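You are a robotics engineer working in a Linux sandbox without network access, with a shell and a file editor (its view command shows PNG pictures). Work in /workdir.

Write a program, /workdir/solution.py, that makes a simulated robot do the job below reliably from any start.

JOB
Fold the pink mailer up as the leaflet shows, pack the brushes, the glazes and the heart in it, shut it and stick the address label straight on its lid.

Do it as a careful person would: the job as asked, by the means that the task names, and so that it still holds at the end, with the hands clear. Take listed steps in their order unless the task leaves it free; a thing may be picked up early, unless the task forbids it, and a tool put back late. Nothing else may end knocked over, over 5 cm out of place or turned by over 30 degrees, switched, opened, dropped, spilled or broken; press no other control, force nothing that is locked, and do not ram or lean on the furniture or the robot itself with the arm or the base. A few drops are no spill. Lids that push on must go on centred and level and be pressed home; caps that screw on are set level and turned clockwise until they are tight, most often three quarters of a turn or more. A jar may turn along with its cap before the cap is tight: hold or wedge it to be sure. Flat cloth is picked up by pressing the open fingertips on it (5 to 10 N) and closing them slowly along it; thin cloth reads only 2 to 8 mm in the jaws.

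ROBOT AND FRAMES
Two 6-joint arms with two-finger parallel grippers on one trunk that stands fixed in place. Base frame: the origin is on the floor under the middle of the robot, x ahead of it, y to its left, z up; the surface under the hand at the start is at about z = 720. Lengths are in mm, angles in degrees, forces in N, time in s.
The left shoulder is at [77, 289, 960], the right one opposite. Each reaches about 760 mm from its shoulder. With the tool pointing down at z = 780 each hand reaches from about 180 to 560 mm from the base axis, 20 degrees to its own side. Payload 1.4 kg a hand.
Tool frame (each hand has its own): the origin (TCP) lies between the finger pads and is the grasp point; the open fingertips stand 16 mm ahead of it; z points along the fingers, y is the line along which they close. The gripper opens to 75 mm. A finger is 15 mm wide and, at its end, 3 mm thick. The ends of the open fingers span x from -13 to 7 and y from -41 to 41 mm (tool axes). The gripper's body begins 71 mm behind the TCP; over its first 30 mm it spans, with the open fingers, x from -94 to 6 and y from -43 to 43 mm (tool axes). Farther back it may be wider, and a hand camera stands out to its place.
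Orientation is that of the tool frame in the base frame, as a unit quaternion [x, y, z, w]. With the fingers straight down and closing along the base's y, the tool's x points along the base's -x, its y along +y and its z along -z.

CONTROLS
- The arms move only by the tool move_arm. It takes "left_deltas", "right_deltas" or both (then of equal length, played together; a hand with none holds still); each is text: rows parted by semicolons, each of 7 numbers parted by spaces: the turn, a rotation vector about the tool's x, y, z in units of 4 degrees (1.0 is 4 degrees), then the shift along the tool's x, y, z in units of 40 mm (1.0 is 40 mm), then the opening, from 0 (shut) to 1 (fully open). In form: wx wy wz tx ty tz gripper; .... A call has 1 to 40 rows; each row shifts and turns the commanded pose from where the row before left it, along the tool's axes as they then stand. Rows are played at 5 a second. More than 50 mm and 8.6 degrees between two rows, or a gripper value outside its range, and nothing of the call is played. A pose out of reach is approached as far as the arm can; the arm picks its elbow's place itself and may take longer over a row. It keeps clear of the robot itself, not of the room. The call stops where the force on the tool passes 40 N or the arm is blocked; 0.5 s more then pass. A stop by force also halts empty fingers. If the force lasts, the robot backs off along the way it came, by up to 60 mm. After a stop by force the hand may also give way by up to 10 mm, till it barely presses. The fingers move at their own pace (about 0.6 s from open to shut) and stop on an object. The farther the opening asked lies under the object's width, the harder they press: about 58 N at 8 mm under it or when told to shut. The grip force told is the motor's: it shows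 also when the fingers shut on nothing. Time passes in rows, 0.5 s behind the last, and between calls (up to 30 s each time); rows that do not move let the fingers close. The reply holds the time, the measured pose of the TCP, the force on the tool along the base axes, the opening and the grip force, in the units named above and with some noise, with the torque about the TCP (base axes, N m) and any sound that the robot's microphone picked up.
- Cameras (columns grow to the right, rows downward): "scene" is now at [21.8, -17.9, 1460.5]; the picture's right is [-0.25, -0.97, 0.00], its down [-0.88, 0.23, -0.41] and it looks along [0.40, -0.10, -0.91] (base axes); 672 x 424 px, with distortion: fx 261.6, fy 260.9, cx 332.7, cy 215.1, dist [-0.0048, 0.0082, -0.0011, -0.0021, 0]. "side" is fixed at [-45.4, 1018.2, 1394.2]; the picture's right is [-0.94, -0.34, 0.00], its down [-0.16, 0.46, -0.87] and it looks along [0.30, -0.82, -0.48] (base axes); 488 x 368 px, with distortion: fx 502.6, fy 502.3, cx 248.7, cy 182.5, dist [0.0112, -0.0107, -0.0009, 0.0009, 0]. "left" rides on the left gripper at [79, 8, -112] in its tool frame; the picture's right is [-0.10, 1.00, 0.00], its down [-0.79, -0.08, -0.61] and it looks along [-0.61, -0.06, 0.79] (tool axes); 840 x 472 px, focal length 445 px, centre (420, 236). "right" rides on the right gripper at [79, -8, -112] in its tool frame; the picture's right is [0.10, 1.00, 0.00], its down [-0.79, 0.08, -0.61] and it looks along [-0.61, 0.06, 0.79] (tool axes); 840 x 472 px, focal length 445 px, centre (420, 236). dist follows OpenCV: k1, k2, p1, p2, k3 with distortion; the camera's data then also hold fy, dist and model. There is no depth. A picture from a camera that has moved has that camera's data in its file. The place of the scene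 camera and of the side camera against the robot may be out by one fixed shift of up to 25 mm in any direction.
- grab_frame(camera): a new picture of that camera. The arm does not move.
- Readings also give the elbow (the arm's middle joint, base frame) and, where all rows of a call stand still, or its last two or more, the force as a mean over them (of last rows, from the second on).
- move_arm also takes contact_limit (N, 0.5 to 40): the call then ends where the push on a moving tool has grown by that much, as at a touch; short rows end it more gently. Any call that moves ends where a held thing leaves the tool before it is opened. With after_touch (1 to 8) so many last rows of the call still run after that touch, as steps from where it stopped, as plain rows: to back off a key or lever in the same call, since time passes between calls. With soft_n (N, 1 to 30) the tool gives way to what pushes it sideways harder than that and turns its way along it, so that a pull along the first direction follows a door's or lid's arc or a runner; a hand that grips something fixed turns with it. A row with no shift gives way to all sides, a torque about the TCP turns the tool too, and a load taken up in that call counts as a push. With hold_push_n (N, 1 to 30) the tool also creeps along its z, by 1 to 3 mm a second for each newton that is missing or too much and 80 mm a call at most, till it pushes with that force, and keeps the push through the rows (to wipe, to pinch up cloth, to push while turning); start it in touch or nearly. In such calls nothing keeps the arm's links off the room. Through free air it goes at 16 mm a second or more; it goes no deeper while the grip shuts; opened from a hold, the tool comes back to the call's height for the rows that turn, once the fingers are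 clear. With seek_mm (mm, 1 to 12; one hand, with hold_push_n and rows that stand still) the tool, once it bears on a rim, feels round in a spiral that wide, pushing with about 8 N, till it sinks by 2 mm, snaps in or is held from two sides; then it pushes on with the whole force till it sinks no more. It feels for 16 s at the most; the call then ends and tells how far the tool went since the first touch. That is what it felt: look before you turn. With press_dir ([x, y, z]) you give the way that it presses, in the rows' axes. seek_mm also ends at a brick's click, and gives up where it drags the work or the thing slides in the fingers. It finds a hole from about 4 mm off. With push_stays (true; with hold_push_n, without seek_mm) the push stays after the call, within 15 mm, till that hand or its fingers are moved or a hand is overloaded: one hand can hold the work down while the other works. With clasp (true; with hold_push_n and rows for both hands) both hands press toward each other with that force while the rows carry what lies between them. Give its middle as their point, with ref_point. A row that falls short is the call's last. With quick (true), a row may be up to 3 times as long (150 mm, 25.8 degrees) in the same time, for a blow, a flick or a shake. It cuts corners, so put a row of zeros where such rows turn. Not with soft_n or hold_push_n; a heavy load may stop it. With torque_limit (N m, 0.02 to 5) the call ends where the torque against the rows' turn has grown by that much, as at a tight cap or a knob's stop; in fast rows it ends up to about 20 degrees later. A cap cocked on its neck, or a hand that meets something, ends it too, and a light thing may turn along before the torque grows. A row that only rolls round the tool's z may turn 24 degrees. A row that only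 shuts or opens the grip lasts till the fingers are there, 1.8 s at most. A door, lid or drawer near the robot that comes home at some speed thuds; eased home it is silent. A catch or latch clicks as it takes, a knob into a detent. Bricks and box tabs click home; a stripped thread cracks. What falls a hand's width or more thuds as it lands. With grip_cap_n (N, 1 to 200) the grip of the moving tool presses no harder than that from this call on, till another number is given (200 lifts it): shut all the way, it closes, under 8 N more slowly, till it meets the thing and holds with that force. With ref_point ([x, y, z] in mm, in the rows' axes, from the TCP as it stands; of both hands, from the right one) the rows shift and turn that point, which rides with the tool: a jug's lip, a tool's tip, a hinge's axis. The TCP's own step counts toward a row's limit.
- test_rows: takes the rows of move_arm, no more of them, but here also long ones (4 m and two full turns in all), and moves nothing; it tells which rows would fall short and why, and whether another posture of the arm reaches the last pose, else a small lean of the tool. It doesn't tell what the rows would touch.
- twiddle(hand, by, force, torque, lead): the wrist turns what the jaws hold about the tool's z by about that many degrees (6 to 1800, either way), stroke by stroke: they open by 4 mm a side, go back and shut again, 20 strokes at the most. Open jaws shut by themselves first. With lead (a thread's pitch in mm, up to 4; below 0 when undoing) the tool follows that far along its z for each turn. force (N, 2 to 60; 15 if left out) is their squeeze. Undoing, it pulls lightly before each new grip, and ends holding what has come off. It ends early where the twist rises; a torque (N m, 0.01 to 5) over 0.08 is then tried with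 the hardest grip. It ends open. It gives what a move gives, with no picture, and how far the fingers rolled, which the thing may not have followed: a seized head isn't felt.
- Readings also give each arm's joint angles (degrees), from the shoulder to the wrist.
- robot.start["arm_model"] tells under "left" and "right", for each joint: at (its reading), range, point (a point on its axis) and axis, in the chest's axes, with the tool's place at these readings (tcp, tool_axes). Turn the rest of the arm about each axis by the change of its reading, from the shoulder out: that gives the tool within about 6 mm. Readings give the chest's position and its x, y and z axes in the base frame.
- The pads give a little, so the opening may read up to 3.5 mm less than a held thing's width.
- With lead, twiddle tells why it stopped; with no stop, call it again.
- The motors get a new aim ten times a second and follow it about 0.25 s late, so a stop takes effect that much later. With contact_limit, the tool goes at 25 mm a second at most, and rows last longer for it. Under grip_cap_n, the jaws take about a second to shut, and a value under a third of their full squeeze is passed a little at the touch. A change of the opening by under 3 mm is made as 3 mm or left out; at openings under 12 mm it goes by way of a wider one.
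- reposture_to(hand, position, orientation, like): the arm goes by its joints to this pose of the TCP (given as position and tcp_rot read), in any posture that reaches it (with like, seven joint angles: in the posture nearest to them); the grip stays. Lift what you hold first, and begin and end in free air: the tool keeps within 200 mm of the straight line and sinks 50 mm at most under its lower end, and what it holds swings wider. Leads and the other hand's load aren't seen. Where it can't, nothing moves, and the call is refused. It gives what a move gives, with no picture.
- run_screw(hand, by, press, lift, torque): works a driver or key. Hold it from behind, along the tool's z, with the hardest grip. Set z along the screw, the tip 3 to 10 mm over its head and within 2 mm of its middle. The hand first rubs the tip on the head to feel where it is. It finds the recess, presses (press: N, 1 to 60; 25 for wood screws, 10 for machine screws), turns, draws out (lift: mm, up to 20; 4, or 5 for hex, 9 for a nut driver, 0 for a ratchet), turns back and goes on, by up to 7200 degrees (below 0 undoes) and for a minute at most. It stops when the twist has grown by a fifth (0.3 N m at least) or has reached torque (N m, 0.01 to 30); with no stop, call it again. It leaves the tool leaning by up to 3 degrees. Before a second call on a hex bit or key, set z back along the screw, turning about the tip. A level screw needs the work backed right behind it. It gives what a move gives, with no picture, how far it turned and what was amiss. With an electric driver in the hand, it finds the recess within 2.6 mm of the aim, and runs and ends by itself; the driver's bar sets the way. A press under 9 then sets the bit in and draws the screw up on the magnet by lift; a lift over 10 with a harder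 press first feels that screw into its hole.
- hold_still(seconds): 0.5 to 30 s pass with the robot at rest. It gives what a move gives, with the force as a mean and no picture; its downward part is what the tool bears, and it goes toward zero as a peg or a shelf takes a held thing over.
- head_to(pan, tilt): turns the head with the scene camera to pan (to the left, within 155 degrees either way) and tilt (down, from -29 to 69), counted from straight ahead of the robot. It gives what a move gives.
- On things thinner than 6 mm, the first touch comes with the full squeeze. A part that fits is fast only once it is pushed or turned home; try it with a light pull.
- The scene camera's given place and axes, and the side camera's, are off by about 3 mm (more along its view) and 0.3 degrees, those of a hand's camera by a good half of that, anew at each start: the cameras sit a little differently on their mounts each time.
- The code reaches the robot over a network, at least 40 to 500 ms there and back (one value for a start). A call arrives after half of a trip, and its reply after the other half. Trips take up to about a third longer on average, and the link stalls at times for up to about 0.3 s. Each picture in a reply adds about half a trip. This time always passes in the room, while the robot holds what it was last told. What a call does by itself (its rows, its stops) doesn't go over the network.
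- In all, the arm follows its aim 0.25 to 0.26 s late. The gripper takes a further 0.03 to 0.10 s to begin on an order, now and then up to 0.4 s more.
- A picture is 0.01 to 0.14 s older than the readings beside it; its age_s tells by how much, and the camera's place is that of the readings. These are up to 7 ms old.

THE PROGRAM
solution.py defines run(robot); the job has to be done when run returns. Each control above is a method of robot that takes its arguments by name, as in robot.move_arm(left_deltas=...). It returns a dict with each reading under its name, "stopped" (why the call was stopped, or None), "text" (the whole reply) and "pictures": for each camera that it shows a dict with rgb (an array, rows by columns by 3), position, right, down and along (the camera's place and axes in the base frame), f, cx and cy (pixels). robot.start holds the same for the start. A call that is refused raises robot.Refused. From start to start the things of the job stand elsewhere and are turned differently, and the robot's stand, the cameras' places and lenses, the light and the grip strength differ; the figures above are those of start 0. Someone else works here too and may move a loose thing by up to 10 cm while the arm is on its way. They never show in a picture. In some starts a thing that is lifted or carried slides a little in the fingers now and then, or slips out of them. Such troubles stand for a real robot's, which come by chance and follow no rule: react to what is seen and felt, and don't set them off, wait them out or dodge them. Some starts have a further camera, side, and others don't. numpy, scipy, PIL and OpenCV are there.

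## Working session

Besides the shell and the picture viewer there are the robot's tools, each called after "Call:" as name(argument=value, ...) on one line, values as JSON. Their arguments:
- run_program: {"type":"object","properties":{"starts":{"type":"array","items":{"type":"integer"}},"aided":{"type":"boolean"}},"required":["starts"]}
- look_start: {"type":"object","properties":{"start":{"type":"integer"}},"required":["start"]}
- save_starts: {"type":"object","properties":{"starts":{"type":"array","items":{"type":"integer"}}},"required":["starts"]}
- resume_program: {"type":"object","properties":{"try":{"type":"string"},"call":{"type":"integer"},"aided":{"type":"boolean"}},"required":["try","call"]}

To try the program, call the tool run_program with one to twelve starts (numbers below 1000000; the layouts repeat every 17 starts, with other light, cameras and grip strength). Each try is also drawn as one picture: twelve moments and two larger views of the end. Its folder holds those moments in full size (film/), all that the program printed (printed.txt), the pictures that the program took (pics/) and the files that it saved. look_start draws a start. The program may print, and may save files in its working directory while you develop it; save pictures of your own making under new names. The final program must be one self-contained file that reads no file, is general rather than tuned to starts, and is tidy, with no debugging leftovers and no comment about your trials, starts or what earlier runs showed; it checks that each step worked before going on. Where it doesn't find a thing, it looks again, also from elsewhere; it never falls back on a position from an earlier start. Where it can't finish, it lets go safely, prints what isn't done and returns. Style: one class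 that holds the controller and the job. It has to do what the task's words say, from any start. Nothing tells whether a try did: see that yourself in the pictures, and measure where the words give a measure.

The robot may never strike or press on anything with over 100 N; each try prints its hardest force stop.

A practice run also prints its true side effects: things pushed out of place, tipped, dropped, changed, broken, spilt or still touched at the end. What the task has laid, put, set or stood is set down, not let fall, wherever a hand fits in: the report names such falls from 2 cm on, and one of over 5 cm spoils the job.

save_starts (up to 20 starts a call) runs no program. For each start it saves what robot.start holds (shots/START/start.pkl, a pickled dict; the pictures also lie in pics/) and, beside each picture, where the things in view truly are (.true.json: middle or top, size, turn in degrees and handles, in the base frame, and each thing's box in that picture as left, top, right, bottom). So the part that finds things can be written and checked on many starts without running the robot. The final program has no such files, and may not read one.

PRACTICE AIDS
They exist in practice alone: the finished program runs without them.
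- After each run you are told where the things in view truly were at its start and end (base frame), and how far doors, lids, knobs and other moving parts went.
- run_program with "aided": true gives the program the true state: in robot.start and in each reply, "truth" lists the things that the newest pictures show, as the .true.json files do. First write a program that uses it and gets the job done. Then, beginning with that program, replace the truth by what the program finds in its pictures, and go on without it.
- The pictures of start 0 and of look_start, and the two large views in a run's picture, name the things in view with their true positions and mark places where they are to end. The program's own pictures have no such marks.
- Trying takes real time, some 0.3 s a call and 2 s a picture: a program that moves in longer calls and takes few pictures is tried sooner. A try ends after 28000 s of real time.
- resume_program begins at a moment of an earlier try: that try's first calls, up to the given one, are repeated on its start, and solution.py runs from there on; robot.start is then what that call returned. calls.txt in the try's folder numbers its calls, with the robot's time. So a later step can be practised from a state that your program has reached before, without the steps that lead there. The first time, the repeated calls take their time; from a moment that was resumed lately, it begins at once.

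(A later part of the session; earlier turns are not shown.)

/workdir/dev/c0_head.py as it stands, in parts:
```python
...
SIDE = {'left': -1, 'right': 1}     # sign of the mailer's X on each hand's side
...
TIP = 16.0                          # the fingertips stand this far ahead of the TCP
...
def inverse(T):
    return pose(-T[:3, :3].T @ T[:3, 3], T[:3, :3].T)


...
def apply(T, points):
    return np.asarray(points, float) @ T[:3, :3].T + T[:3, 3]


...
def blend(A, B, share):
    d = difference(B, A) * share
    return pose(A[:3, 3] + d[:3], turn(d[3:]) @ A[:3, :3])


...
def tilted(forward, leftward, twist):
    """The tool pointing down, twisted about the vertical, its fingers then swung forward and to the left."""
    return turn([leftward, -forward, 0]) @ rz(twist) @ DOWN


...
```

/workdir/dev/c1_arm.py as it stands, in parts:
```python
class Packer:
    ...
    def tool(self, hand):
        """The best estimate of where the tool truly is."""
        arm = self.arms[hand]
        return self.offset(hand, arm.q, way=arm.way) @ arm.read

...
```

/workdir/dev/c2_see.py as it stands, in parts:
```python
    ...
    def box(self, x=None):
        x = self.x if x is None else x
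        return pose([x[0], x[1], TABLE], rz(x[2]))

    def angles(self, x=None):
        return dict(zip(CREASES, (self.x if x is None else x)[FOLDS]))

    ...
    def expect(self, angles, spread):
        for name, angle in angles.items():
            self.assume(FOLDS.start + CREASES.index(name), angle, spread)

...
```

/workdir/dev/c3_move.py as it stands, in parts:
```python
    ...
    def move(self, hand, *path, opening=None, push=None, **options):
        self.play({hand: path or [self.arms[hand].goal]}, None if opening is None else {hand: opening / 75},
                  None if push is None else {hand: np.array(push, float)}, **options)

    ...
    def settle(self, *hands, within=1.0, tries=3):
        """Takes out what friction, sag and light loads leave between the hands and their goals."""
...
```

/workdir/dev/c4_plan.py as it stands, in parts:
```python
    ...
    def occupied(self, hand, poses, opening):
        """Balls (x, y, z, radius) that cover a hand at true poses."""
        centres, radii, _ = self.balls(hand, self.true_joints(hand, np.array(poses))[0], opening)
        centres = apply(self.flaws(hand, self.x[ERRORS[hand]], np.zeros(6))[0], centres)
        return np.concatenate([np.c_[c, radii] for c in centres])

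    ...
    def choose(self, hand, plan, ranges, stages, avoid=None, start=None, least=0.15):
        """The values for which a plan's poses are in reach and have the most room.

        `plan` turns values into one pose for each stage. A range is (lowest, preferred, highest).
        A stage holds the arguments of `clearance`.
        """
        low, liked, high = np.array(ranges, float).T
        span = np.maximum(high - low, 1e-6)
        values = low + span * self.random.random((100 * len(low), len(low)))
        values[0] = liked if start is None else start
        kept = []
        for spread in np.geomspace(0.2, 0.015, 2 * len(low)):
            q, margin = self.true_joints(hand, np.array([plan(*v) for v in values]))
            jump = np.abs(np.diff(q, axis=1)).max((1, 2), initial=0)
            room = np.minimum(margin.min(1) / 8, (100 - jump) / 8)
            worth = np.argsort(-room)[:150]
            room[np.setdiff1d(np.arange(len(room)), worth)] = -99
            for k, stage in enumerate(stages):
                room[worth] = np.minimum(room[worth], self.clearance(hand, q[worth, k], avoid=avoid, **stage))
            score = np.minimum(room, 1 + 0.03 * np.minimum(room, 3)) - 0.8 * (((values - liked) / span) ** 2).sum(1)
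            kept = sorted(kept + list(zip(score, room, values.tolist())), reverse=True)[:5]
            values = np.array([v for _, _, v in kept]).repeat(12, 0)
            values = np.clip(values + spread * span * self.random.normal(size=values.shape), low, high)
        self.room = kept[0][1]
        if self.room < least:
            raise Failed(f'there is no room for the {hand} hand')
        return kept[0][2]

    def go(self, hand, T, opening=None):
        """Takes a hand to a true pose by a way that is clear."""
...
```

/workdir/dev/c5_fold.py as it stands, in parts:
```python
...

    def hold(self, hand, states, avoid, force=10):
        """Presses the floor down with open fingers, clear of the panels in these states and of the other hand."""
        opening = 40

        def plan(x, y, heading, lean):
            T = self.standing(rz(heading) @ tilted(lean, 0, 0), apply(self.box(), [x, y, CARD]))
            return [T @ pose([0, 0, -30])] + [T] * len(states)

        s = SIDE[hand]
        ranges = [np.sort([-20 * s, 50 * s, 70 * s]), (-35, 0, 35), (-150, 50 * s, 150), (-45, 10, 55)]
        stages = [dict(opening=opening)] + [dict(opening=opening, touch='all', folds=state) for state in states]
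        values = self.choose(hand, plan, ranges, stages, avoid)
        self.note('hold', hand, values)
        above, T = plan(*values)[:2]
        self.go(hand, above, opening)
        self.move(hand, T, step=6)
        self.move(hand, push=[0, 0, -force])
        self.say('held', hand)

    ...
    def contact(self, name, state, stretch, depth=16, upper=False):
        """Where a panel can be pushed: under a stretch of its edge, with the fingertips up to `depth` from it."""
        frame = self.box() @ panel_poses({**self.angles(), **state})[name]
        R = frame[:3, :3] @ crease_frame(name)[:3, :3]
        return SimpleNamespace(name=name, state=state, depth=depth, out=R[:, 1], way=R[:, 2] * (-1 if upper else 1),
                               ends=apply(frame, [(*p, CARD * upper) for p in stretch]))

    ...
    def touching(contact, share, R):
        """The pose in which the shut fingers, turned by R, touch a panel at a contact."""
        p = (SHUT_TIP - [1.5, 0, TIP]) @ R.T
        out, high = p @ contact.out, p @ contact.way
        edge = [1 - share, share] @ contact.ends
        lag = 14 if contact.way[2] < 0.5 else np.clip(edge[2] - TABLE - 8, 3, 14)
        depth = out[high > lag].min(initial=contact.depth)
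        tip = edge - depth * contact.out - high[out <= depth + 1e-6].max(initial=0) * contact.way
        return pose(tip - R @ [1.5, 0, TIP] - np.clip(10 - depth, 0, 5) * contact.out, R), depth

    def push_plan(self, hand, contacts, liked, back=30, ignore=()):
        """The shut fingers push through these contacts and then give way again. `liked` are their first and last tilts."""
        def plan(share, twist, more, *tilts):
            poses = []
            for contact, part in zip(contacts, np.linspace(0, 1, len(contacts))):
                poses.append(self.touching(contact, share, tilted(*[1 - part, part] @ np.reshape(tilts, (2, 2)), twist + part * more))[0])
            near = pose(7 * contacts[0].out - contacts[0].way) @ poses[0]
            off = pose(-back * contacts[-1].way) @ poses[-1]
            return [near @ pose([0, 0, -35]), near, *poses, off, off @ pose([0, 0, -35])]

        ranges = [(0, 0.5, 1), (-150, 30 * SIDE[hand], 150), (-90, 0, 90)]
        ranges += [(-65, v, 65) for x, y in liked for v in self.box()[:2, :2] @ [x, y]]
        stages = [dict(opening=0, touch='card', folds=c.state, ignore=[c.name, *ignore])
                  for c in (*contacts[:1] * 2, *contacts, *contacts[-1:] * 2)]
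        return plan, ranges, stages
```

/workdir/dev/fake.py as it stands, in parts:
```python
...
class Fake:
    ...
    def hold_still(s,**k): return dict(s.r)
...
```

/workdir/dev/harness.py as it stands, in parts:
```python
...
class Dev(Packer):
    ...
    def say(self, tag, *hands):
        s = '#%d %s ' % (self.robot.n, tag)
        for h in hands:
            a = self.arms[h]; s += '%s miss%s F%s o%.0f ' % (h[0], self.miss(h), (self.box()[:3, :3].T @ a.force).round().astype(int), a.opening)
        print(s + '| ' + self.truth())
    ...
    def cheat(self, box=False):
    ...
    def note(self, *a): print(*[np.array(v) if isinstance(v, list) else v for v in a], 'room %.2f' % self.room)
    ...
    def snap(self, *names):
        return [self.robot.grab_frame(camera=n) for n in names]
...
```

```bash
cd /workdir/dev; cat harness.py e7.py fake.py dry.py mk.sh mont.py
```

```text
import pickle, os, glob, json, time as _time
np.set_printoptions(precision=1, suppress=True, linewidth=190)
SHORT = {'front wall': 'F', 'back wall': 'B', 'lid': 'L', 'tuck flap': 'T', 'left front ear': 'lfe', 'left back ear': 'lbe', 'right front ear': 'rfe', 'right back ear': 'rbe',
         'left outer wall': 'lo', 'left wall top': 'lt', 'left inner wall': 'li', 'right outer wall': 'ro', 'right wall top': 'rt', 'right inner wall': 'ri', 'left lid wing': 'lw', 'right lid wing': 'rw'}
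LONG = {'F': 'front', 'B': 'back', 'L': 'lid', 'T': 'flap', 'lfe': 'left front ear', 'lbe': 'left back ear', 'rfe': 'right front ear', 'rbe': 'right back ear', 'lo': 'left outer', 'lt': 'left top', 'li': 'left inner',
        'ro': 'right outer', 'rt': 'right top', 'ri': 'right inner', 'lw': 'left wing', 'rw': 'right wing'}
class Counter:
    def __init__(s, robot, n=0): s.r, s.n, s.start, s.Refused, s.truth, s.extra = robot, n, robot.start, robot.Refused, {}, []
    def __getattr__(s, k):
        def f(**kw):
            r = getattr(s.r, k)(**kw); s.n += 1
            if r.get('truth'): s.truth.update({t['name']: t for t in r['truth']})
            if k != 'grab_frame' and k != 'test_rows':
                ex = [l for l in r['text'].split('\n') if l and not l.startswith(('left_', 'right_', 'chest', 'head', 'time', 'left joints', 'right joints'))]
                if ex or r['stopped']: print('  !%d' % s.n, r['stopped'], ex)
            return r
        return f
class Dev(Packer):
    LOGQ = []
    def send(self, rows, **o):
        super().send(rows, **o)
        for h in rows:
            a = self.arms[h]; Dev.LOGQ.append((h, self.robot.n, a.aim, a.trim, a.drag, self.solve(h, a.command)[0], a.q, a.push, a.force))
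    def truth(self):
        T = self.robot.truth; out = []
        for k, v in SHORT.items():
            t = T.get('pink mailer ' + k)
            if t and abs(t['now']) > 1.5: out.append('%s%d' % (v, t['now']))
        m = T.get('pink mailer')
        return (('box%s y%d t%d ' % ([int(v) for v in m['centre']], m['yaw'], m['tilt'])) if m else '') + ' '.join(out)
    def say(self, tag, *hands):
        s = '#%d %s ' % (self.robot.n, tag)
        for h in hands:
            a = self.arms[h]; s += '%s miss%s F%s o%.0f ' % (h[0], self.miss(h), (self.box()[:3, :3].T @ a.force).round().astype(int), a.opening)
        print(s + '| ' + self.truth())
    def mark(self, name):
        d = {k: v for k, v in self.__dict__.items() if k not in ('robot', 'reply')}
        d['true0'] = getattr(self, 'true0', None)
        pickle.dump((self.robot.n, self.reply['time'], d), open('ck_%s.pkl' % name, 'wb')); print('MARK', name, 'call', self.robot.n)
    @classmethod
    def make(cls, robot, ck=None):
        if ck is None: return cls(Counter(robot))
        n, t, d = pickle.load(open(ck, 'rb')); j = cls.__new__(cls); j.__dict__.update(d); j.robot = Counter(robot, n); j.reply = robot.start
        return j
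    def cheat(self, box=False):
        T = self.robot.truth
        for k, v in SHORT.items():
            t = T.get('pink mailer ' + k)
            if t: self.expect({LONG[v]: t['now']}, 0.5)
        for n in ('goods board', 'label feeder', 'brushes', 'glazes', 'heart'):
            if n in T:
                t = T[n]; self.things[n] = block(pose([*t['centre'][:2], 0], rz(t['yaw'])), *t['size'][:2], *t['foot_top_z'])
        if box:
            t = T['pink mailer']
            for i, v in enumerate((*t['centre'][:2], t['yaw'])): self.assume(i, v, 1)
    def note(self, *a): print(*[np.array(v) if isinstance(v, list) else v for v in a], 'room %.2f' % self.room)
    def choose(self, hand, plan, ranges, stages, avoid=None, start=None, least=0.15):
        v = super().choose(hand, plan, ranges, stages, avoid, start, -1e9)
        if self.room < max(least, getattr(self, 'WHY', 0)): self.why(hand, plan(*v), stages, avoid, v)
        if self.room < least: raise Failed('no room ' + hand)
        return v
    def why(self, hand, poses, stages, avoid, v):
        q, m = self.true_joints(hand, np.array(poses)); out = []
        for k, st in enumerate(stages):
            c = self.clearance(hand, q[k:k + 1], avoid=avoid, **st)[0]; s = '%d:' % k
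            if m[k] < 6: s += ' lim%.0f %s' % (m[k], q[k].astype(int))
            if c < 0.7:
                s += ' c%.1f' % c
                for n in [*PANELS, *self.things, 'plate']:
                    if self.clearance(hand, q[k:k + 1], avoid=avoid, **{**st, 'ignore': [*st.get('ignore', ()), n]})[0] > c + 0.01: s += ' ' + n; break
                else: s += ' arm' if self.clearance(hand, q[k:k + 1], avoid=np.array([[0, 0, 9e3, 1.]]), **st)[0] > c + 0.01 else ' table?'
            if len(s) > 3: out.append(s)
        print('  why', hand, np.array(v), 'room %.2f' % self.room, '; '.join(out))
    def ang(self, short):
        k = [k for k, v in SHORT.items() if v == short][0]; return self.robot.truth['pink mailer ' + k]['now']
    def snap(self, *names):
        return [self.robot.grab_frame(camera=n) for n in names]
    def done(self): pickle.dump(Dev.LOGQ, open('logq.pkl', 'wb'))
def run(robot):
    j = Dev.make(robot, CK)
    try: experiment(j)
    except Failed as e:
        import traceback; print('FAILED', e, [(f.name, f.lineno) for f in traceback.extract_tb(e.__traceback__)][1:], 'room', getattr(j, 'room', None)); j.snap('scene'); print(j.truth())
    finally: j.done()
CK='/workdir/runs/012_start8/ck_cal.pkl'
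def lift(j,hand,name,short):
    for k in range(3):
        j.pinch(hand,name); j.cheat()
        if j.angles()[name]>10: return
def push(j,hand,plan,ranges,stages,wait=0):
    v=j.choose(hand,plan,ranges,stages); j.note('push',v)
    path=plan(*v); j.go(hand,path[0],0); j.move(hand,path[1],step=6); j.settle(hand,tries=1); j.say('near',hand)
    j.move(hand,*path[2:-2],step=8); j.say('pushed',hand)
    if wait: j.robot.hold_still(seconds=wait)
    j.move(hand,*path[-2:],step=8); j.say('off',hand); j.cheat()
def experiment(j):
    j.snap('scene')
    lift(j,'right','right wing','rw'); j.rest('right')
    lift(j,'right','front','F'); j.rest('right'); j.snap('scene'); j.cheat(); j.mark('front')
    first=True
    for target in (140,160,176):
        states=[{'front':a} for a in np.linspace(j.angles()['front'],target,9)]
        P=lambda: j.push_plan('right',[j.contact('front',s,[(40,-121.9),(85,-121.9)]) for s in states],[(-10,25),(-15,0)],back=45)
        if first:
            plan,ranges,stages=P(); v=j.choose('right',plan,ranges,stages); j.hold('left',[{},{'front':90},{'front':135},{'front':178}],j.occupied('right',plan(*v),0)); first=False
        push(j,'right',*P())
def DRY(j): j.expect({'front':15,'right wing':15},1)
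"""offline stand-in robot: ideal kinematics, no physics; for syntax/planner checks"""
import pickle,json,glob,sys,time,os
exec(''.join(open(f).read() for f in sorted(glob.glob('/workdir/dev/c[0-9]_*.py')))+open('/workdir/dev/harness.py').read())
class Fake:
    Refused=RuntimeError
    def __init__(s,n):
        s.start=pickle.load(open(f'/workdir/shots/{n}/start.pkl','rb')); s.r=dict(s.start); s.j=Packer(s)
        s.T={h:s.j.arms[h].read for h in HANDS}; s.things={}
        for f in glob.glob(f'/workdir/shots/{n}/pics/*.true.json'):
            for t in json.load(open(f))['things']: s.things[t['name']]=t
        g=s.things.get('glazes')
        if 'goods board' not in s.things and g: s.things['goods board']=dict(name='goods board',centre=g['centre'],size=[170,240,10],yaw=g['yaw'],foot_top_z=[720,730])
        l=s.things.get('address label')
        if 'label feeder' not in s.things and l: s.things['label feeder']=dict(name='label feeder',centre=apply(pose(l['centre'],rz(l['yaw'])),[0,44.8,0]),size=[120,118,75],yaw=l['yaw'],foot_top_z=[720,795])
    def move_arm(s,**k):
        for h in HANDS:
            if h+'_deltas' in k:
                for row in k[h+'_deltas'].split(';'):
                    v=np.array(row.split(),float); assert np.linalg.norm(v[:3])*4<8.6 and np.linalg.norm(v[3:6])*40<50
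                    s.T[h]=s.T[h]@pose(v[3:6]*40,turn(v[:3]*4))
                q=s.j.solve(h,s.T[h])[0]
                s.r.update({h+'_joint angles':list(np.insert(q,2,0)),h+'_position':s.T[h][:3,3],h+'_tcp_rot':Rotation.from_matrix(s.T[h][:3,:3]).as_quat(),h+'_opening':v[6]*75})
        s.r.update(stopped=None,text=''); return dict(s.r)
    def hold_still(s,**k): return dict(s.r)
    def grab_frame(s,**k): return {}
def offline(n,box=None):
    f=Fake(n); j=Dev.make(f); j.robot.truth=f.things; j.cheat(True); j.shot=lambda n:None; j.track=lambda c,**k:999; j.say=lambda *a:None
    if box: j.x[:3]=box
    j.play({h:[j.rest_pose(h)] for h in HANDS}); return j
exec(open('fake.py').read()); exec(open(sys.argv[1]).read())
for n in sys.argv[2:]:
    j=offline(int(n)); j.mark=lambda n:None; j.survey=lambda:None; j.cheat=lambda *a:None
    if 'DRY' in globals(): DRY(j)
    experiment(j)
#!/bin/bash
cd /workdir/dev; cat c[0-9]_*.py harness.py $1 > ../solution.py; python3 -m py_compile ../solution.py
import sys,glob,os
from PIL import Image, ImageDraw
# usage: mont.py run cols scale [crop x0,y0,x1,y1] patterns...
run=sys.argv[1]
d=sorted(glob.glob('/workdir/runs/%s*'%run))[-1] if run!='last' else sorted(glob.glob('/workdir/runs/*'))[-1]
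cols=int(sys.argv[2]); w=int(sys.argv[3]); rest=sys.argv[4:]
crop=None
if rest and rest[0].count(',')==3: crop=tuple(int(v) for v in rest[0].split(',')); rest=rest[1:]
fs=[]
for p in rest: fs+=sorted(glob.glob(d+'/'+p))
ims=[]
for f in fs:
    m=Image.open(f).convert('RGB')
    if f.endswith(('left.png','right.png')): m=m.rotate(180)
    if crop: m=m.crop(crop)
    m=m.resize((w,int(m.height*w/m.width)),Image.LANCZOS)
    ImageDraw.Draw(m).text((3,3),os.path.basename(f),fill=(255,255,0)); ims.append(m)
h=max(m.height for m in ims); rows=(len(ims)+cols-1)//cols
W=Image.new('RGB',(cols*w,rows*h))
for i,m in enumerate(ims): W.paste(m,((i%cols)*w,(i//cols)*h))
W.save('/tmp/m.png'); print(d,len(ims),W.size)
```

Call:
resume_program(try="012_start8", call=21, aided=true)

```text
start 8: the program ran to its end; ended at 211 s after 57 calls; force stops 0; side effects: kit box is still touched; picture: runs/015_start8/film.png
truly, at the start (base frame, mm): pink mailer middle [375.0, -1.0, 721.0], turned -76.0 degrees; brushes middle [533.0, 399.0, 738.0], turned -58.0 degrees; pink mailer inside top [379.0, 0.0, 723.0], turned -76.0 degrees; glazes middle [471.0, 357.0, 739.0], turned -53.0 degrees; heart middle [419.0, 298.0, 738.0], turned -62.0 degrees; address label middle [413.0, -312.0, 795.0], turned -116.0 degrees; label feeder middle [453.0, -332.0, 757.0], turned -116.0 degrees; pink mailer left inner wall middle [326.0, 192.0, 721.0], turned to 0.0 degrees (shut 90.0, open 0.0); pink mailer left wall top middle [334.0, 159.0, 721.0], turned to -0.0 degrees (shut 90.0, open 0.0); pink mailer left outer wall middle [343.0, 125.0, 721.0], turned to -0.0 degrees (shut 90.0, open 0.0); pink mailer left back ear middle [432.0, 139.0, 721.0], turned to 0.0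 degrees (shut 90.0, open 0.0); pink mailer left front ear middle [259.0, 94.0, 721.0], turned to -0.0 degrees (shut 90.0, open 0.0); goods board middle [471.0, 357.0, 725.0], turned -56.0 degrees; pink mailer right inner wall middle [425.0, -194.0, 721.0], turned to 0.0 degrees (shut 90.0, open 0.0); pink mailer right front ear middle [319.0, -140.0, 721.0], turned to -0.0 degrees (shut 90.0, open 0.0); pink mailer left lid wing middle [523.0, 151.0, 721.0], turned to 0.0 degrees (shut 90.0, open 0.0)
truly, at the end (base frame, mm): pink mailer middle [377.0, -1.0, 721.0], turned -74.0 degrees; brushes middle [533.0, 399.0, 738.0], turned -58.0 degrees; pink mailer inside top [381.0, 0.0, 723.0], turned -74.0 degrees; glazes middle [471.0, 357.0, 739.0], turned -53.0 degrees; heart middle [419.0, 298.0, 738.0], turned -62.0 degrees; address label middle [413.0, -312.0, 795.0], turned -116.0 degrees; pink mailer left outer wall middle [341.0, 124.0, 722.0], turned to 0.0 degrees (shut 90.0, open 0.0); pink mailer left back ear middle [430.0, 140.0, 722.0], turned to 0.0 degrees (shut 90.0, open 0.0); pink mailer left wall top middle [332.0, 157.0, 722.0], turned to -0.0 degrees (shut 90.0, open 0.0); pink mailer back wall middle [464.0, 23.0, 721.0], turned to 0.0 degrees (shut 90.0, open 0.0); pink mailer right outer wall middle [412.0, -126.0, 722.0], turned to 0.0 degrees (shut 90.0, open 0.0); pink mailer right front ear middle [326.0, -142.0, 731.0], turned to 0.0 degrees (shut 90.0, open 0.0); pink mailer left front ear middle [260.0, 91.0, 731.0], turned to 0.0 degrees (shut 90.0, open 0.0); pink mailer left inner wall middle [323.0, 190.0, 722.0], turned to -0.0 degrees (shut 90.0, open 0.0); pink mailer right wall top middle [422.0, -160.0, 722.0], turned to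 0.0 degrees (shut 90.0, open 0.0); pink mailer front wall middle [292.0, -26.0, 732.0], turned to 18.7 degrees (shut 90.0, open 0.0)
truly, parts that move: pink mailer left inner wall turns from 90 (shut) to 0 (open) degrees: 0 at the start, 0 to 0 on the way, -0 at the end; pink mailer left wall top turns from 90 (shut) to 0 (open) degrees: -0 at the start, -0 to -0 on the way, -0 at the end; pink mailer left outer wall turns from 90 (shut) to 0 (open) degrees: -0 at the start, -0 to -0 on the way, 0 at the end; pink mailer left back ear turns from 90 (shut) to 0 (open) degrees: 0 at the start, 0 to 0 on the way, 0 at the end; pink mailer left front ear turns from 90 (shut) to 0 (open) degrees: -0 at the start, -0 to -0 on the way, 0 at the end; pink mailer right inner wall turns from 90 (shut) to 0 (open) degrees: 0 at the start, 0 to 0 on the way, 0 at the end; pink mailer right front ear turns from 90 (shut) to 0 (open) degrees: -0 at the start, -0 to -0 on the way, 0 at the end; pink mailer left lid wing turns from 90 (shut) to 0 (open) degrees: 0 at the start, 0 to 0 on the way, 0 at the end
pinch right wing [-192.7   36.7    0.2   42.3] room 1.03
#30 down r miss[ 1.7 -1.1 -0.9] F[ 0  0 13] o63 | box[375, -1, 722] y-76 t0 
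#31 shut r miss[ 4.8 -1.4 -1.8] F[ 0 -1 14] o42 | box[377, -2, 722] y-76 t0 
#32 rolled r miss[ 2.8 -0.6  2.4] F[-1 -1 16] o42 | box[377, -2, 722] y-76 t0 rw41
#34 off r miss[ 2.  -1.4 -1.9] F[ 1 -2 -1] o64 | box[376, -2, 722] y-76 t0 rw12
pinch front [ 53.7 -35.2  -0.1  42.2] room 1.04
#43 down r miss[ 3.6 -1.6 -1.3] F[ 0  1 15] o72 | box[376, -2, 722] y-76 t0 rw12
#44 shut r miss[ 4.4 -3.3 -1.8] F[ 2 -2 16] o61 | box[373, -2, 722] y-76 t0 rw12
#45 rolled r miss[ 3.   6.4 -8.5] F[ 1 -4 14] o40 | box[374, -2, 722] y-76 t0 F2 rw12
#47 off r miss[-2.   1.2  0.3] F[ 1  0 -1] o73 | box[375, -1, 722] y-76 t0 F2 rw12
pinch front [ 51.7 -34.8  -0.4  42.6] room 1.03
#55 down r miss[ 2.1 -1.1 -1.2] F[ 0  2 11] o73 | box[375, -1, 722] y-76 t0 F2 rw12
#56 shut r miss[ 2.2 -2.5 -1.7] F[ 1 -1 15] o64 | box[372, -2, 722] y-76 t0 F2 rw12
#57 rolled r miss[ 2.  -0.4 -1.6] F[ 0 -5 13] o59 | box[373, -1, 721] y-75 t0 F44 rw12
#59 off r miss[-2.   2.  -0.7] F[ 0  0 -1] o73 | box[374, -1, 722] y-75 t0 F17 rw12
MARK front call 61
hold left [-68.4  20.3 -94.7  39.3] room 1.04
#64 held l miss[-1.7  0.7 -0.9] F[ 0 -1  9] o40 | box[374, -1, 721] y-75 t0 F17 rw12
push [ 0.6 91.4 -3.2 12.3  8.7  1.9 21.1] room 2.48
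#67 near r miss[-0.4  0.7 -0.5] F[-1  1 -1] o0 | box[374, -1, 721] y-75 t0 F17 rw12
#68 pushed r miss[-0.3  2.3  0.9] F[ 0 -2  1] o0 | box[377, -1, 721] y-74 t0 F18 rw12
#69 off r miss[-2.3  3.  -0. ] F[-1  0 -2] o0 | box[377, -1, 721] y-74 t0 F18 rw12
push [ 0.5 87.3 -2.2 12.6 15.5 -3.6 25.4] room 2.38
#71 near r miss[0.  0.5 0.6] F[ 1 -2  0] o0 | box[377, -1, 721] y-74 t0 F18 rw12
#72 pushed r miss[ 0.2  1.4 -0. ] F[ 0 -2  0] o0 | box[377, -1, 721] y-74 t0 F18 rw12
#73 off r miss[ 0.5  2.4 -1.2] F[ 0 -1  0] o0 | box[377, -1, 721] y-74 t0 F18 rw12
push [ 0.5 87.  -1.5 10.6 16.4 -7.1 24.4] room 2.38
#76 near r miss[-0.6  1.3 -0.2] F[ 0  1 -1] o0 | box[377, -1, 721] y-74 t0 F18 rw12
#77 pushed r miss[-1.6  2.   0.5] F[ 0 -3  0] o0 | box[377, -1, 721] y-74 t0 F18 rw12
#78 off r miss[-2.1  2.4 -1.5] F[-1  1 -2] o0 | box[377, -1, 721] y-74 t0 F18 rw12
```

View /workdir/runs/015_start8/film.png

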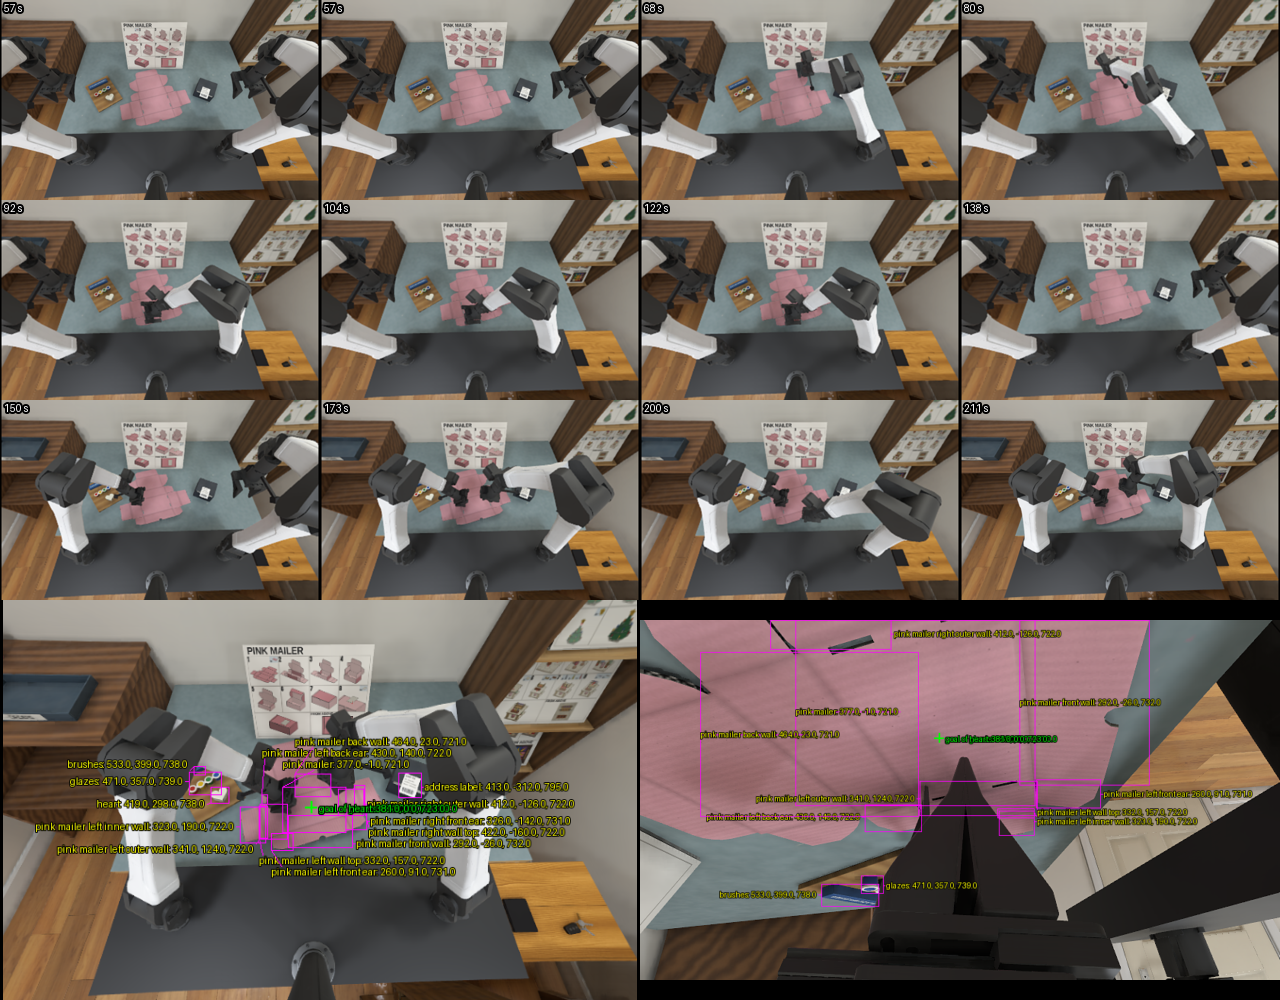

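```bash
cd /workdir; ls runs/015_start8 runs/015_start8/film runs/015_start8/pics; cat runs/015_start8/calls.txt | tail -22 | cut -c1-200
```

```text
runs/015_start8:
calls.txt
ck_front.pkl
film
film.png
logq.pkl
pics
printed.txt
solution.py

runs/015_start8/film:
00_57s.png
01_57s.png
02_68s.png
03_80s.png
04_92s.png
05_104s.png
06_122s.png
07_138s.png
08_150s.png
09_173s.png
10_200s.png
11_211s.png

runs/015_start8/pics:
031_scene.json
031_scene.png
032_scene.json
032_scene.png
035_right.json
035_right.png
053_right.json
053_right.png
069_right.json
069_right.png
084_scene.json
084_scene.png
57 130.8 s move_arm
58 131.9 s move_arm
59 133.3 s move_arm
60 138.2 s move_arm
61 138.3 s grab_frame
62 150.1 s move_arm
63 152.0 s move_arm
64 153.0 s move_arm
65 163.3 s move_arm
66 165.1 s move_arm
67 166.0 s move_arm
68 170.4 s move_arm
69 173.3 s move_arm
70 181.4 s move_arm
71 183.2 s move_arm
72 188.1 s move_arm
73 190.9 s move_arm
74 200.1 s move_arm
75 201.9 s move_arm
76 202.7 s move_arm
77 208.3 s move_arm
78 211.2 s move_arm
```

```bash
cd /workdir/dev; python3 - <<'E'
import re
s=open('c4_plan.py').read()
s=s.replace("def choose(self, hand, plan, ranges, stages, avoid=None, start=None, least=0.15):","def choose(self, hand, plan, ranges, stages, merit=None, avoid=None, start=None, least=0.15):")
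s=s.replace("""        A stage holds the arguments of `clearance`.
""","""        A stage holds the arguments of `clearance`. `merit` rates values on the same scale as room.
""")
s=s.replace("""            worth = np.argsort(-room)[:150]
""","""            if merit:
                room = np.minimum(room, [merit(*v) for v in values])
            worth = np.argsort(-room)[:150]
""")
open('c4_plan.py','w').write(s)
s=open('c5_fold.py').read()
s=s.replace("values = self.choose(hand, plan, ranges, stages, avoid)","values = self.choose(hand, plan, ranges, stages, avoid=avoid)")
s=s.replace("""        ranges = [(0, 0.5, 1), (-150""","""        def merit(share, twist, more, *tilts):
            return (self.touching(contacts[0], share, tilted(*tilts[:2], twist))[1] + 1) / 8

        ranges = [(0, 0.5, 1), (-150""")
s=s.replace("return plan, ranges, stages\n","return plan, ranges, stages, merit\n")
s=s.replace("(-150, 30 * SIDE[hand], 150), (-90, 0, 90)","(-200, 30 * SIDE[hand], 200), (-90, 0, 90)")
s=s.replace("opening = 40\n","opening = 60\n").replace("avoid, force=10","avoid, force=14")
open('c5_fold.py','w').write(s)
s=open('harness.py').read()
s=s.replace("""def choose(self, hand, plan, ranges, stages, avoid=None, start=None, least=0.15):
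        v = super().choose(hand, plan, ranges, stages, avoid, start, -1e9)""","""def choose(self, hand, plan, ranges, stages, merit=None, avoid=None, start=None, least=0.15):
        v = super().choose(hand, plan, ranges, stages, merit, avoid, start, -1e9)
        if merit and merit(*v) < 0.9: print('  merit %.2f' % merit(*v))""")
open('harness.py','w').write(s)
E
cat > e8.py <<'E'
CK='/workdir/runs/015_start8/ck_front.pkl'
def push(j,hand,plan,ranges,stages,merit,wait=0):
    v=j.choose(hand,plan,ranges,stages,merit); j.note('push',v)
    path=plan(*v); j.go(hand,path[0],0); j.move(hand,path[1],step=6); j.settle(hand,tries=1); j.say('near',hand)
    j.move(hand,*path[2:-2],step=8); j.say('pushed',hand)
    if wait: j.robot.hold_still(seconds=wait)
    j.move(hand,*path[-2:],step=8); j.say('off',hand); j.cheat()
def experiment(j):
    first=True
    for target in (140,160,178):
        states=[{'front':a} for a in np.linspace(j.angles()['front'],target,9)]
        P=lambda: j.push_plan('right',[j.contact('front',s,[(40,-121.9),(85,-121.9)]) for s in states],[(-10,35 if first else 10),(-15,0)],back=45)
        if first:
            plan,ranges,stages,merit=P(); v=j.choose('right',plan,ranges,stages,merit); j.hold('left',[{},{'front':90},{'front':135},{'front':178}],j.occupied('right',plan(*v),0))
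        push(j,'right',*P()); first=False
def DRY(j): j.expect({'front':15,'right wing':15},1)
E
time python3 dry.py e8.py 8 && ./mk.sh e8.py
```

```text
  merit 0.54
hold left [-69.7  17.6 -11.9 -17. ] room 1.04
  merit 0.50
push [  0.6 102.2  12.2  17.8  30.   13.1   5.5] room 0.50
  merit 0.42
push [  0.6 103.7 -27.2  18.2  13.1  -2.5  31.3] room 0.42
  merit 0.44
push [  0.8 105.9  31.6  16.5  28.3  17.5   4.2] room 0.44
real	0m28.573s
user	0m27.850s
sys	0m0.428s
```

```bash
cd /workdir/dev; sed -i 's/np.clip(edge\[2\] - TABLE - 8, 3, 14)/np.clip(edge[2] - TABLE - 6, 3, 14)/; s/twist))\[1\] + 1) \/ 8/twist))[1] + 2) \/ 7/' c5_fold.py; ./mk.sh e8.py
```

```text
(no output)
```

Call:
resume_program(try="015_start8", call=61, aided=true)

```text
start 8: the program ran to its end; ended at 215 s after 17 calls; force stops 0; side effects: kit box is still touched; kit box left side is still touched; picture: runs/016_start8/film.png
truly, at the start (base frame, mm): pink mailer middle [375.0, -1.0, 721.0], turned -76.0 degrees; brushes middle [533.0, 399.0, 738.0], turned -58.0 degrees; pink mailer inside top [379.0, 0.0, 723.0], turned -76.0 degrees; glazes middle [471.0, 357.0, 739.0], turned -53.0 degrees; heart middle [419.0, 298.0, 738.0], turned -62.0 degrees; address label middle [413.0, -312.0, 795.0], turned -116.0 degrees; label feeder middle [453.0, -332.0, 757.0], turned -116.0 degrees; pink mailer left inner wall middle [326.0, 192.0, 721.0], turned to 0.0 degrees (shut 90.0, open 0.0); pink mailer left wall top middle [334.0, 159.0, 721.0], turned to -0.0 degrees (shut 90.0, open 0.0); pink mailer left outer wall middle [343.0, 125.0, 721.0], turned to -0.0 degrees (shut 90.0, open 0.0); pink mailer left back ear middle [432.0, 139.0, 721.0], turned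 to 0.0 degrees (shut 90.0, open 0.0); pink mailer left front ear middle [259.0, 94.0, 721.0], turned to -0.0 degrees (shut 90.0, open 0.0); goods board middle [471.0, 357.0, 725.0], turned -56.0 degrees; pink mailer right inner wall middle [425.0, -194.0, 721.0], turned to 0.0 degrees (shut 90.0, open 0.0); pink mailer right front ear middle [319.0, -140.0, 721.0], turned to -0.0 degrees (shut 90.0, open 0.0); pink mailer left lid wing middle [523.0, 151.0, 721.0], turned to 0.0 degrees (shut 90.0, open 0.0)
truly, at the end (base frame, mm): pink mailer middle [397.0, 4.0, 721.0], turned -64.0 degrees; brushes middle [533.0, 399.0, 738.0], turned -58.0 degrees; pink mailer inside top [401.0, 6.0, 723.0], turned -64.0 degrees; glazes middle [471.0, 357.0, 739.0], turned -53.0 degrees; heart middle [419.0, 298.0, 738.0], turned -62.0 degrees; address label middle [413.0, -312.0, 795.0], turned -116.0 degrees; pink mailer left outer wall middle [339.0, 121.0, 721.0], turned to 0.0 degrees (shut 90.0, open 0.0); pink mailer right front ear middle [372.0, -143.0, 731.0], turned to 0.0 degrees (shut 90.0, open 0.0); pink mailer left back ear middle [423.0, 153.0, 722.0], turned to 0.2 degrees (shut 90.0, open 0.0); pink mailer left wall top middle [324.0, 152.0, 721.0], turned to 0.0 degrees (shut 90.0, open 0.0); pink mailer back wall middle [478.0, 45.0, 721.0], turned to 0.0 degrees (shut 90.0, open 0.0); pink mailer left front ear middle [265.0, 74.0, 731.0], turned to 0.0 degrees (shut 90.0, open 0.0); pink mailer front wall middle [317.0, -35.0, 731.0], turned to 18.4 degrees (shut 90.0, open 0.0); pink mailer right outer wall middle [455.0, -112.0, 721.0], turned to -0.0 degrees (shut 90.0, open 0.0); pink mailer left inner wall middle [309.0, 183.0, 722.0], turned to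 0.0 degrees (shut 90.0, open 0.0); pink mailer right inner wall middle [485.0, -174.0, 722.0], turned to 0.0 degrees (shut 90.0, open 0.0)
truly, parts that move: pink mailer left inner wall turns from 90 (shut) to 0 (open) degrees: 0 at the start, 0 to 0 on the way, 0 at the end; pink mailer left wall top turns from 90 (shut) to 0 (open) degrees: -0 at the start, -0 to -0 on the way, 0 at the end; pink mailer left outer wall turns from 90 (shut) to 0 (open) degrees: -0 at the start, -0 to -0 on the way, 0 at the end; pink mailer left back ear turns from 90 (shut) to 0 (open) degrees: 0 at the start, 0 to 0.2 on the way, 0.2 at the end; pink mailer left front ear turns from 90 (shut) to 0 (open) degrees: -0 at the start, -0 to -0 on the way, 0 at the end; pink mailer right inner wall turns from 90 (shut) to 0 (open) degrees: 0 at the start, 0 to 0 on the way, 0 at the end; pink mailer right front ear turns from 90 (shut) to 0 (open) degrees: -0 at the start, -0 to -0 on the way, 0 at the end; pink mailer left lid wing turns from 90 (shut) to 0 (open) degrees: 0 at the start, 0 to 0.2 on the way, 0.2 at the end
  merit 0.88
hold left [-66.7  12.3   5.4   0.5] room 1.05
#64 held l miss[-1.4 -0.8 -0.5] F[ 0  1 15] o60 | box[374, -1, 721] y-75 t0 F17
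  merit 0.87
push [  0.9 104.3  -9.9  16.7   4.8   0.8  15.8] room 0.87
#66 near r miss[-0.4  0.6  0.4] F[ 1 -1  1] o0 | box[374, -1, 721] y-75 t0 F17
#67 pushed r miss[ 20.2 -50.7  -6.5] F[ 2 -7  2] o0 | box[397, 4, 721] y-64 t0 F29
#68 off r miss[0.8 2.1 0.1] F[ 0  0 -1] o0 | box[397, 4, 721] y-64 t0 F18
push [  0.3 104.4 -22.9  14.   11.3  -7.9  37. ] room 0.90
#71 near r miss[-1.   1.6  0. ] F[-1  1  1] o0 | box[397, 4, 721] y-64 t0 F18
#72 pushed r miss[1.5 5.4 1.1] F[ 1 -2  1] o0 | box[397, 4, 721] y-64 t0 F18
#73 off r miss[ 0.4  4.8 -1.1] F[ 0 -1 -2] o0 | box[397, 4, 721] y-64 t0 F18
push [  0.7 102.3  29.3  17.6   6.2   0.3  35.2] room 0.93
#76 near r miss[-0.6  0.4 -0.4] F[0 0 2] o0 | box[397, 4, 721] y-64 t0 F18
#77 pushed r miss[1.5 2.6 1.1] F[ 1 -2  1] o0 | box[397, 4, 721] y-64 t0 F18
#78 off r miss[0.2 4.  2. ] F[ 0  0 -2] o0 | box[397, 4, 721] y-64 t0 F18
```

```bash
cd /workdir; ls runs/016_start8/film; cat runs/016_start8/calls.txt | tail -18 | cut -c1-100; python3 dev/mont.py 016 2 640 'film/0[1-4]*'
```

```text
00_57s.png
01_68s.png
02_80s.png
03_92s.png
04_104s.png
05_116s.png
06_122s.png
07_138s.png
08_153s.png
09_177s.png
10_204s.png
11_215s.png
61 138.3 s grab_frame
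62 153.3 s move_arm
63 155.0 s move_arm
64 155.8 s move_arm
65 167.6 s move_arm
66 169.5 s move_arm
67 174.1 s move_arm
68 177.0 s move_arm
69 185.4 s move_arm
70 187.3 s move_arm
71 188.1 s move_arm
72 193.0 s move_arm
73 195.8 s move_arm
74 204.0 s move_arm
75 205.8 s move_arm
76 206.9 s move_arm
77 212.6 s move_arm
78 215.4 s move_arm
/workdir/runs/016_start8 4 (1280, 800)
```

View /tmp/m.png

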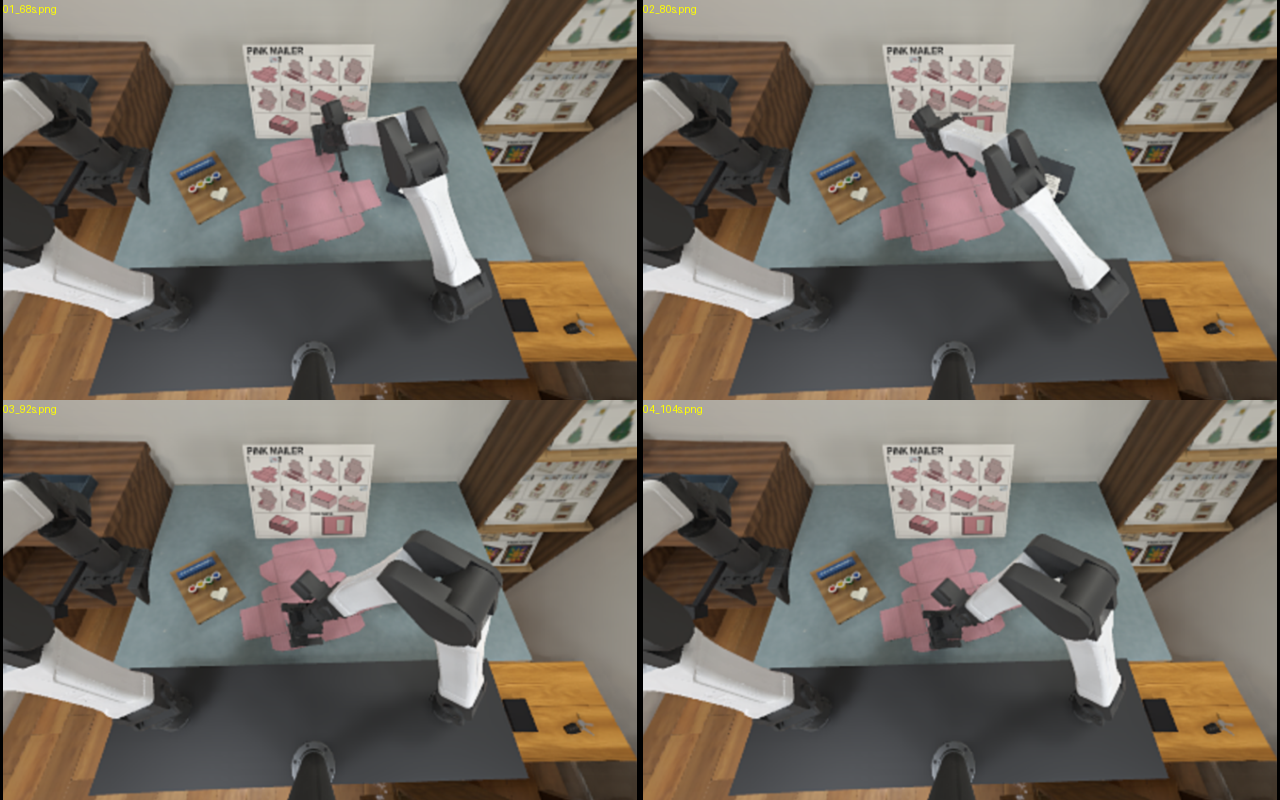

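```bash
cd /workdir/dev; cat > e8.py <<'E'
CK='/workdir/runs/015_start8/ck_front.pkl'
def experiment(j):
    hand='right'
    states=[{'front':a} for a in np.linspace(j.angles()['front'],140,9)]
    P=lambda: j.push_plan('right',[j.contact('front',s,[(40,-121.9),(85,-121.9)]) for s in states],[(-10,35),(-15,0)],back=45)
    plan,ranges,stages,merit=P(); v=j.choose('right',plan,ranges,stages,merit); j.hold('left',[{},{'front':90},{'front':135},{'front':178}],j.occupied('right',plan(*v),0))
    v=j.choose(hand,plan,ranges,stages,merit); j.note('push',v)
    path=plan(*v); j.go(hand,path[0],0); j.move(hand,path[1],step=6); j.settle(hand,tries=1); j.say('near',hand); j.snap('right')
    for k,T in enumerate(path[2:7]):
        for h in (0.5,1):
            j.move(hand,blend(j.arms[hand].goal,T,h),step=8); j.say('tip %s'%apply(inverse(j.box())@j.tool(hand),[1.5,0,TIP]),hand)
        j.snap('right')
E
./mk.sh e8.py
```

```text
(no output)
```

Call:
resume_program(try="015_start8", call=61, aided=true)

```text
start 8: the program ran to its end; ended at 179 s after 22 calls; force stops 0; side effects: kit box is still touched; kit box left side is still touched; kit box front is still touched; picture: runs/017_start8/film.png
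truly, at the start (base frame, mm): pink mailer middle [375.0, -1.0, 721.0], turned -76.0 degrees; brushes middle [533.0, 399.0, 738.0], turned -58.0 degrees; pink mailer inside top [379.0, 0.0, 723.0], turned -76.0 degrees; glazes middle [471.0, 357.0, 739.0], turned -53.0 degrees; heart middle [419.0, 298.0, 738.0], turned -62.0 degrees; address label middle [413.0, -312.0, 795.0], turned -116.0 degrees; label feeder middle [453.0, -332.0, 757.0], turned -116.0 degrees; pink mailer left inner wall middle [326.0, 192.0, 721.0], turned to 0.0 degrees (shut 90.0, open 0.0); pink mailer left wall top middle [334.0, 159.0, 721.0], turned to -0.0 degrees (shut 90.0, open 0.0); pink mailer left outer wall middle [343.0, 125.0, 721.0], turned to -0.0 degrees (shut 90.0, open 0.0); pink mailer left back ear middle [432.0, 139.0, 721.0], turned to 0.0 degrees (shut 90.0, open 0.0); pink mailer left front ear middle [259.0, 94.0, 721.0], turned to -0.0 degrees (shut 90.0, open 0.0); goods board middle [471.0, 357.0, 725.0], turned -56.0 degrees; pink mailer right inner wall middle [425.0, -194.0, 721.0], turned to 0.0 degrees (shut 90.0, open 0.0); pink mailer right front ear middle [319.0, -140.0, 721.0], turned to -0.0 degrees (shut 90.0, open 0.0); pink mailer left lid wing middle [523.0, 151.0, 721.0], turned to 0.0 degrees (shut 90.0, open 0.0)
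truly, at the end (base frame, mm): pink mailer middle [379.0, -2.0, 722.0], turned -73.0 degrees; brushes middle [533.0, 399.0, 738.0], turned -58.0 degrees; pink mailer inside top [383.0, 0.0, 723.0], turned -73.0 degrees; glazes middle [471.0, 357.0, 739.0], turned -53.0 degrees; heart middle [419.0, 298.0, 738.0], turned -62.0 degrees; address label middle [413.0, -312.0, 795.0], turned -116.0 degrees; pink mailer right front ear middle [336.0, -141.0, 741.0], turned to 0.0 degrees (shut 90.0, open 0.0); pink mailer left outer wall middle [341.0, 123.0, 721.0], turned to 0.1 degrees (shut 90.0, open 0.0); pink mailer front wall middle [300.0, -26.0, 742.0], turned to 40.6 degrees (shut 90.0, open 0.0); pink mailer left back ear middle [429.0, 140.0, 722.0], turned to 0.1 degrees (shut 90.0, open 0.0); pink mailer left wall top middle [331.0, 156.0, 722.0], turned to -0.0 degrees (shut 90.0, open 0.0); pink mailer back wall middle [466.0, 25.0, 722.0], turned to 0.0 degrees (shut 90.0, open 0.0); pink mailer left front ear middle [265.0, 90.0, 741.0], turned to 0.0 degrees (shut 90.0, open 0.0); pink mailer left inner wall middle [321.0, 189.0, 722.0], turned to 0.0 degrees (shut 90.0, open 0.0); pink mailer right outer wall middle [417.0, -126.0, 722.0], turned to 0.0 degrees (shut 90.0, open 0.0); pink mailer left lid wing middle [519.0, 157.0, 722.0], turned to 0.1 degrees (shut 90.0, open 0.0)
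truly, parts that move: pink mailer left inner wall turns from 90 (shut) to 0 (open) degrees: 0 at the start, 0 to 0 on the way, 0 at the end; pink mailer left wall top turns from 90 (shut) to 0 (open) degrees: -0 at the start, -0 to -0 on the way, -0 at the end; pink mailer left outer wall turns from 90 (shut) to 0 (open) degrees: -0 at the start, -0 to 0.1 on the way, 0.1 at the end; pink mailer left back ear turns from 90 (shut) to 0 (open) degrees: 0 at the start, 0 to 0.1 on the way, 0.1 at the end; pink mailer left front ear turns from 90 (shut) to 0 (open) degrees: -0 at the start, -0 to -0 on the way, 0 at the end; pink mailer right inner wall turns from 90 (shut) to 0 (open) degrees: 0 at the start, 0 to 0 on the way, 0 at the end; pink mailer right front ear turns from 90 (shut) to 0 (open) degrees: -0 at the start, -0 to -0 on the way, 0 at the end; pink mailer left lid wing turns from 90 (shut) to 0 (open) degrees: 0 at the start, 0 to 0.1 on the way, 0.1 at the end
  merit 0.88
hold left [-66.7  12.3   5.4   0.5] room 1.05
#64 held l miss[-1.1 -2.2 -0.7] F[-1 -1 16] o60 | box[374, -1, 721] y-75 t0 F17
  merit 0.87
push [  0.9 104.3  -9.9  16.7   4.8   0.8  15.8] room 0.87
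#67 near r miss[-0.1  0.3 -0.3] F[-1  0  1] o0 | box[374, -1, 721] y-75 t0 F17
#69 tip [  78.3 -119.     2.3] r miss[-0.4 -0.6 -0.7] F[-1 -1  1] o0 | box[374, -1, 721] y-75 t0 F16
#70 tip [  78.3 -119.     1.5] r miss[-0.4 -4.1 -0.9] F[ 1 -3  2] o0 | box[374, -1, 721] y-75 t0 F15
#72 tip [  78.2 -117.4    7.5] r miss[-0.5 -4.  -2.1] F[-1 -1 -3] o0 | box[374, -1, 721] y-75 t0 F21
#73 tip [  78.2 -115.5   15.4] r miss[-0.5 -3.6 -1.3] F[ 0 -1 -3] o0 | box[374, -1, 721] y-75 t0 F26
#75 tip [  78.5 -115.2   18.5] r miss[-0.2 -7.5 -3.2] F[ 0 -2 -3] o0 | box[374, -1, 721] y-75 t0 F28
#76 tip [  78.6 -114.    22.7] r miss[ -0.1 -10.4  -3.9] F[-1 -1 -2] o0 | box[374, -1, 721] y-75 t0 F30
#78 tip [  80.  -111.    27.1] r miss[  1.3 -13.8  -5.1] F[ 0 -2 -2] o0 | box[375, -1, 721] y-75 t0 F34
#79 tip [  81.8 -107.2   31.5] r miss[  3.1 -16.5  -6.3] F[ 0 -2 -3] o0 | box[377, -1, 722] y-74 t0 F36
#81 tip [  83.9 -102.5   35.8] r miss[  5.2 -19.6  -6. ] F[ 1 -3 -2] o0 | box[378, -2, 722] y-73 t0 F39
#82 tip [  84.7 -100.7   36.9] r miss[  6.  -25.4  -8.9] F[ 0 -5 -1] o0 | box[379, -2, 722] y-73 t0 F40
```

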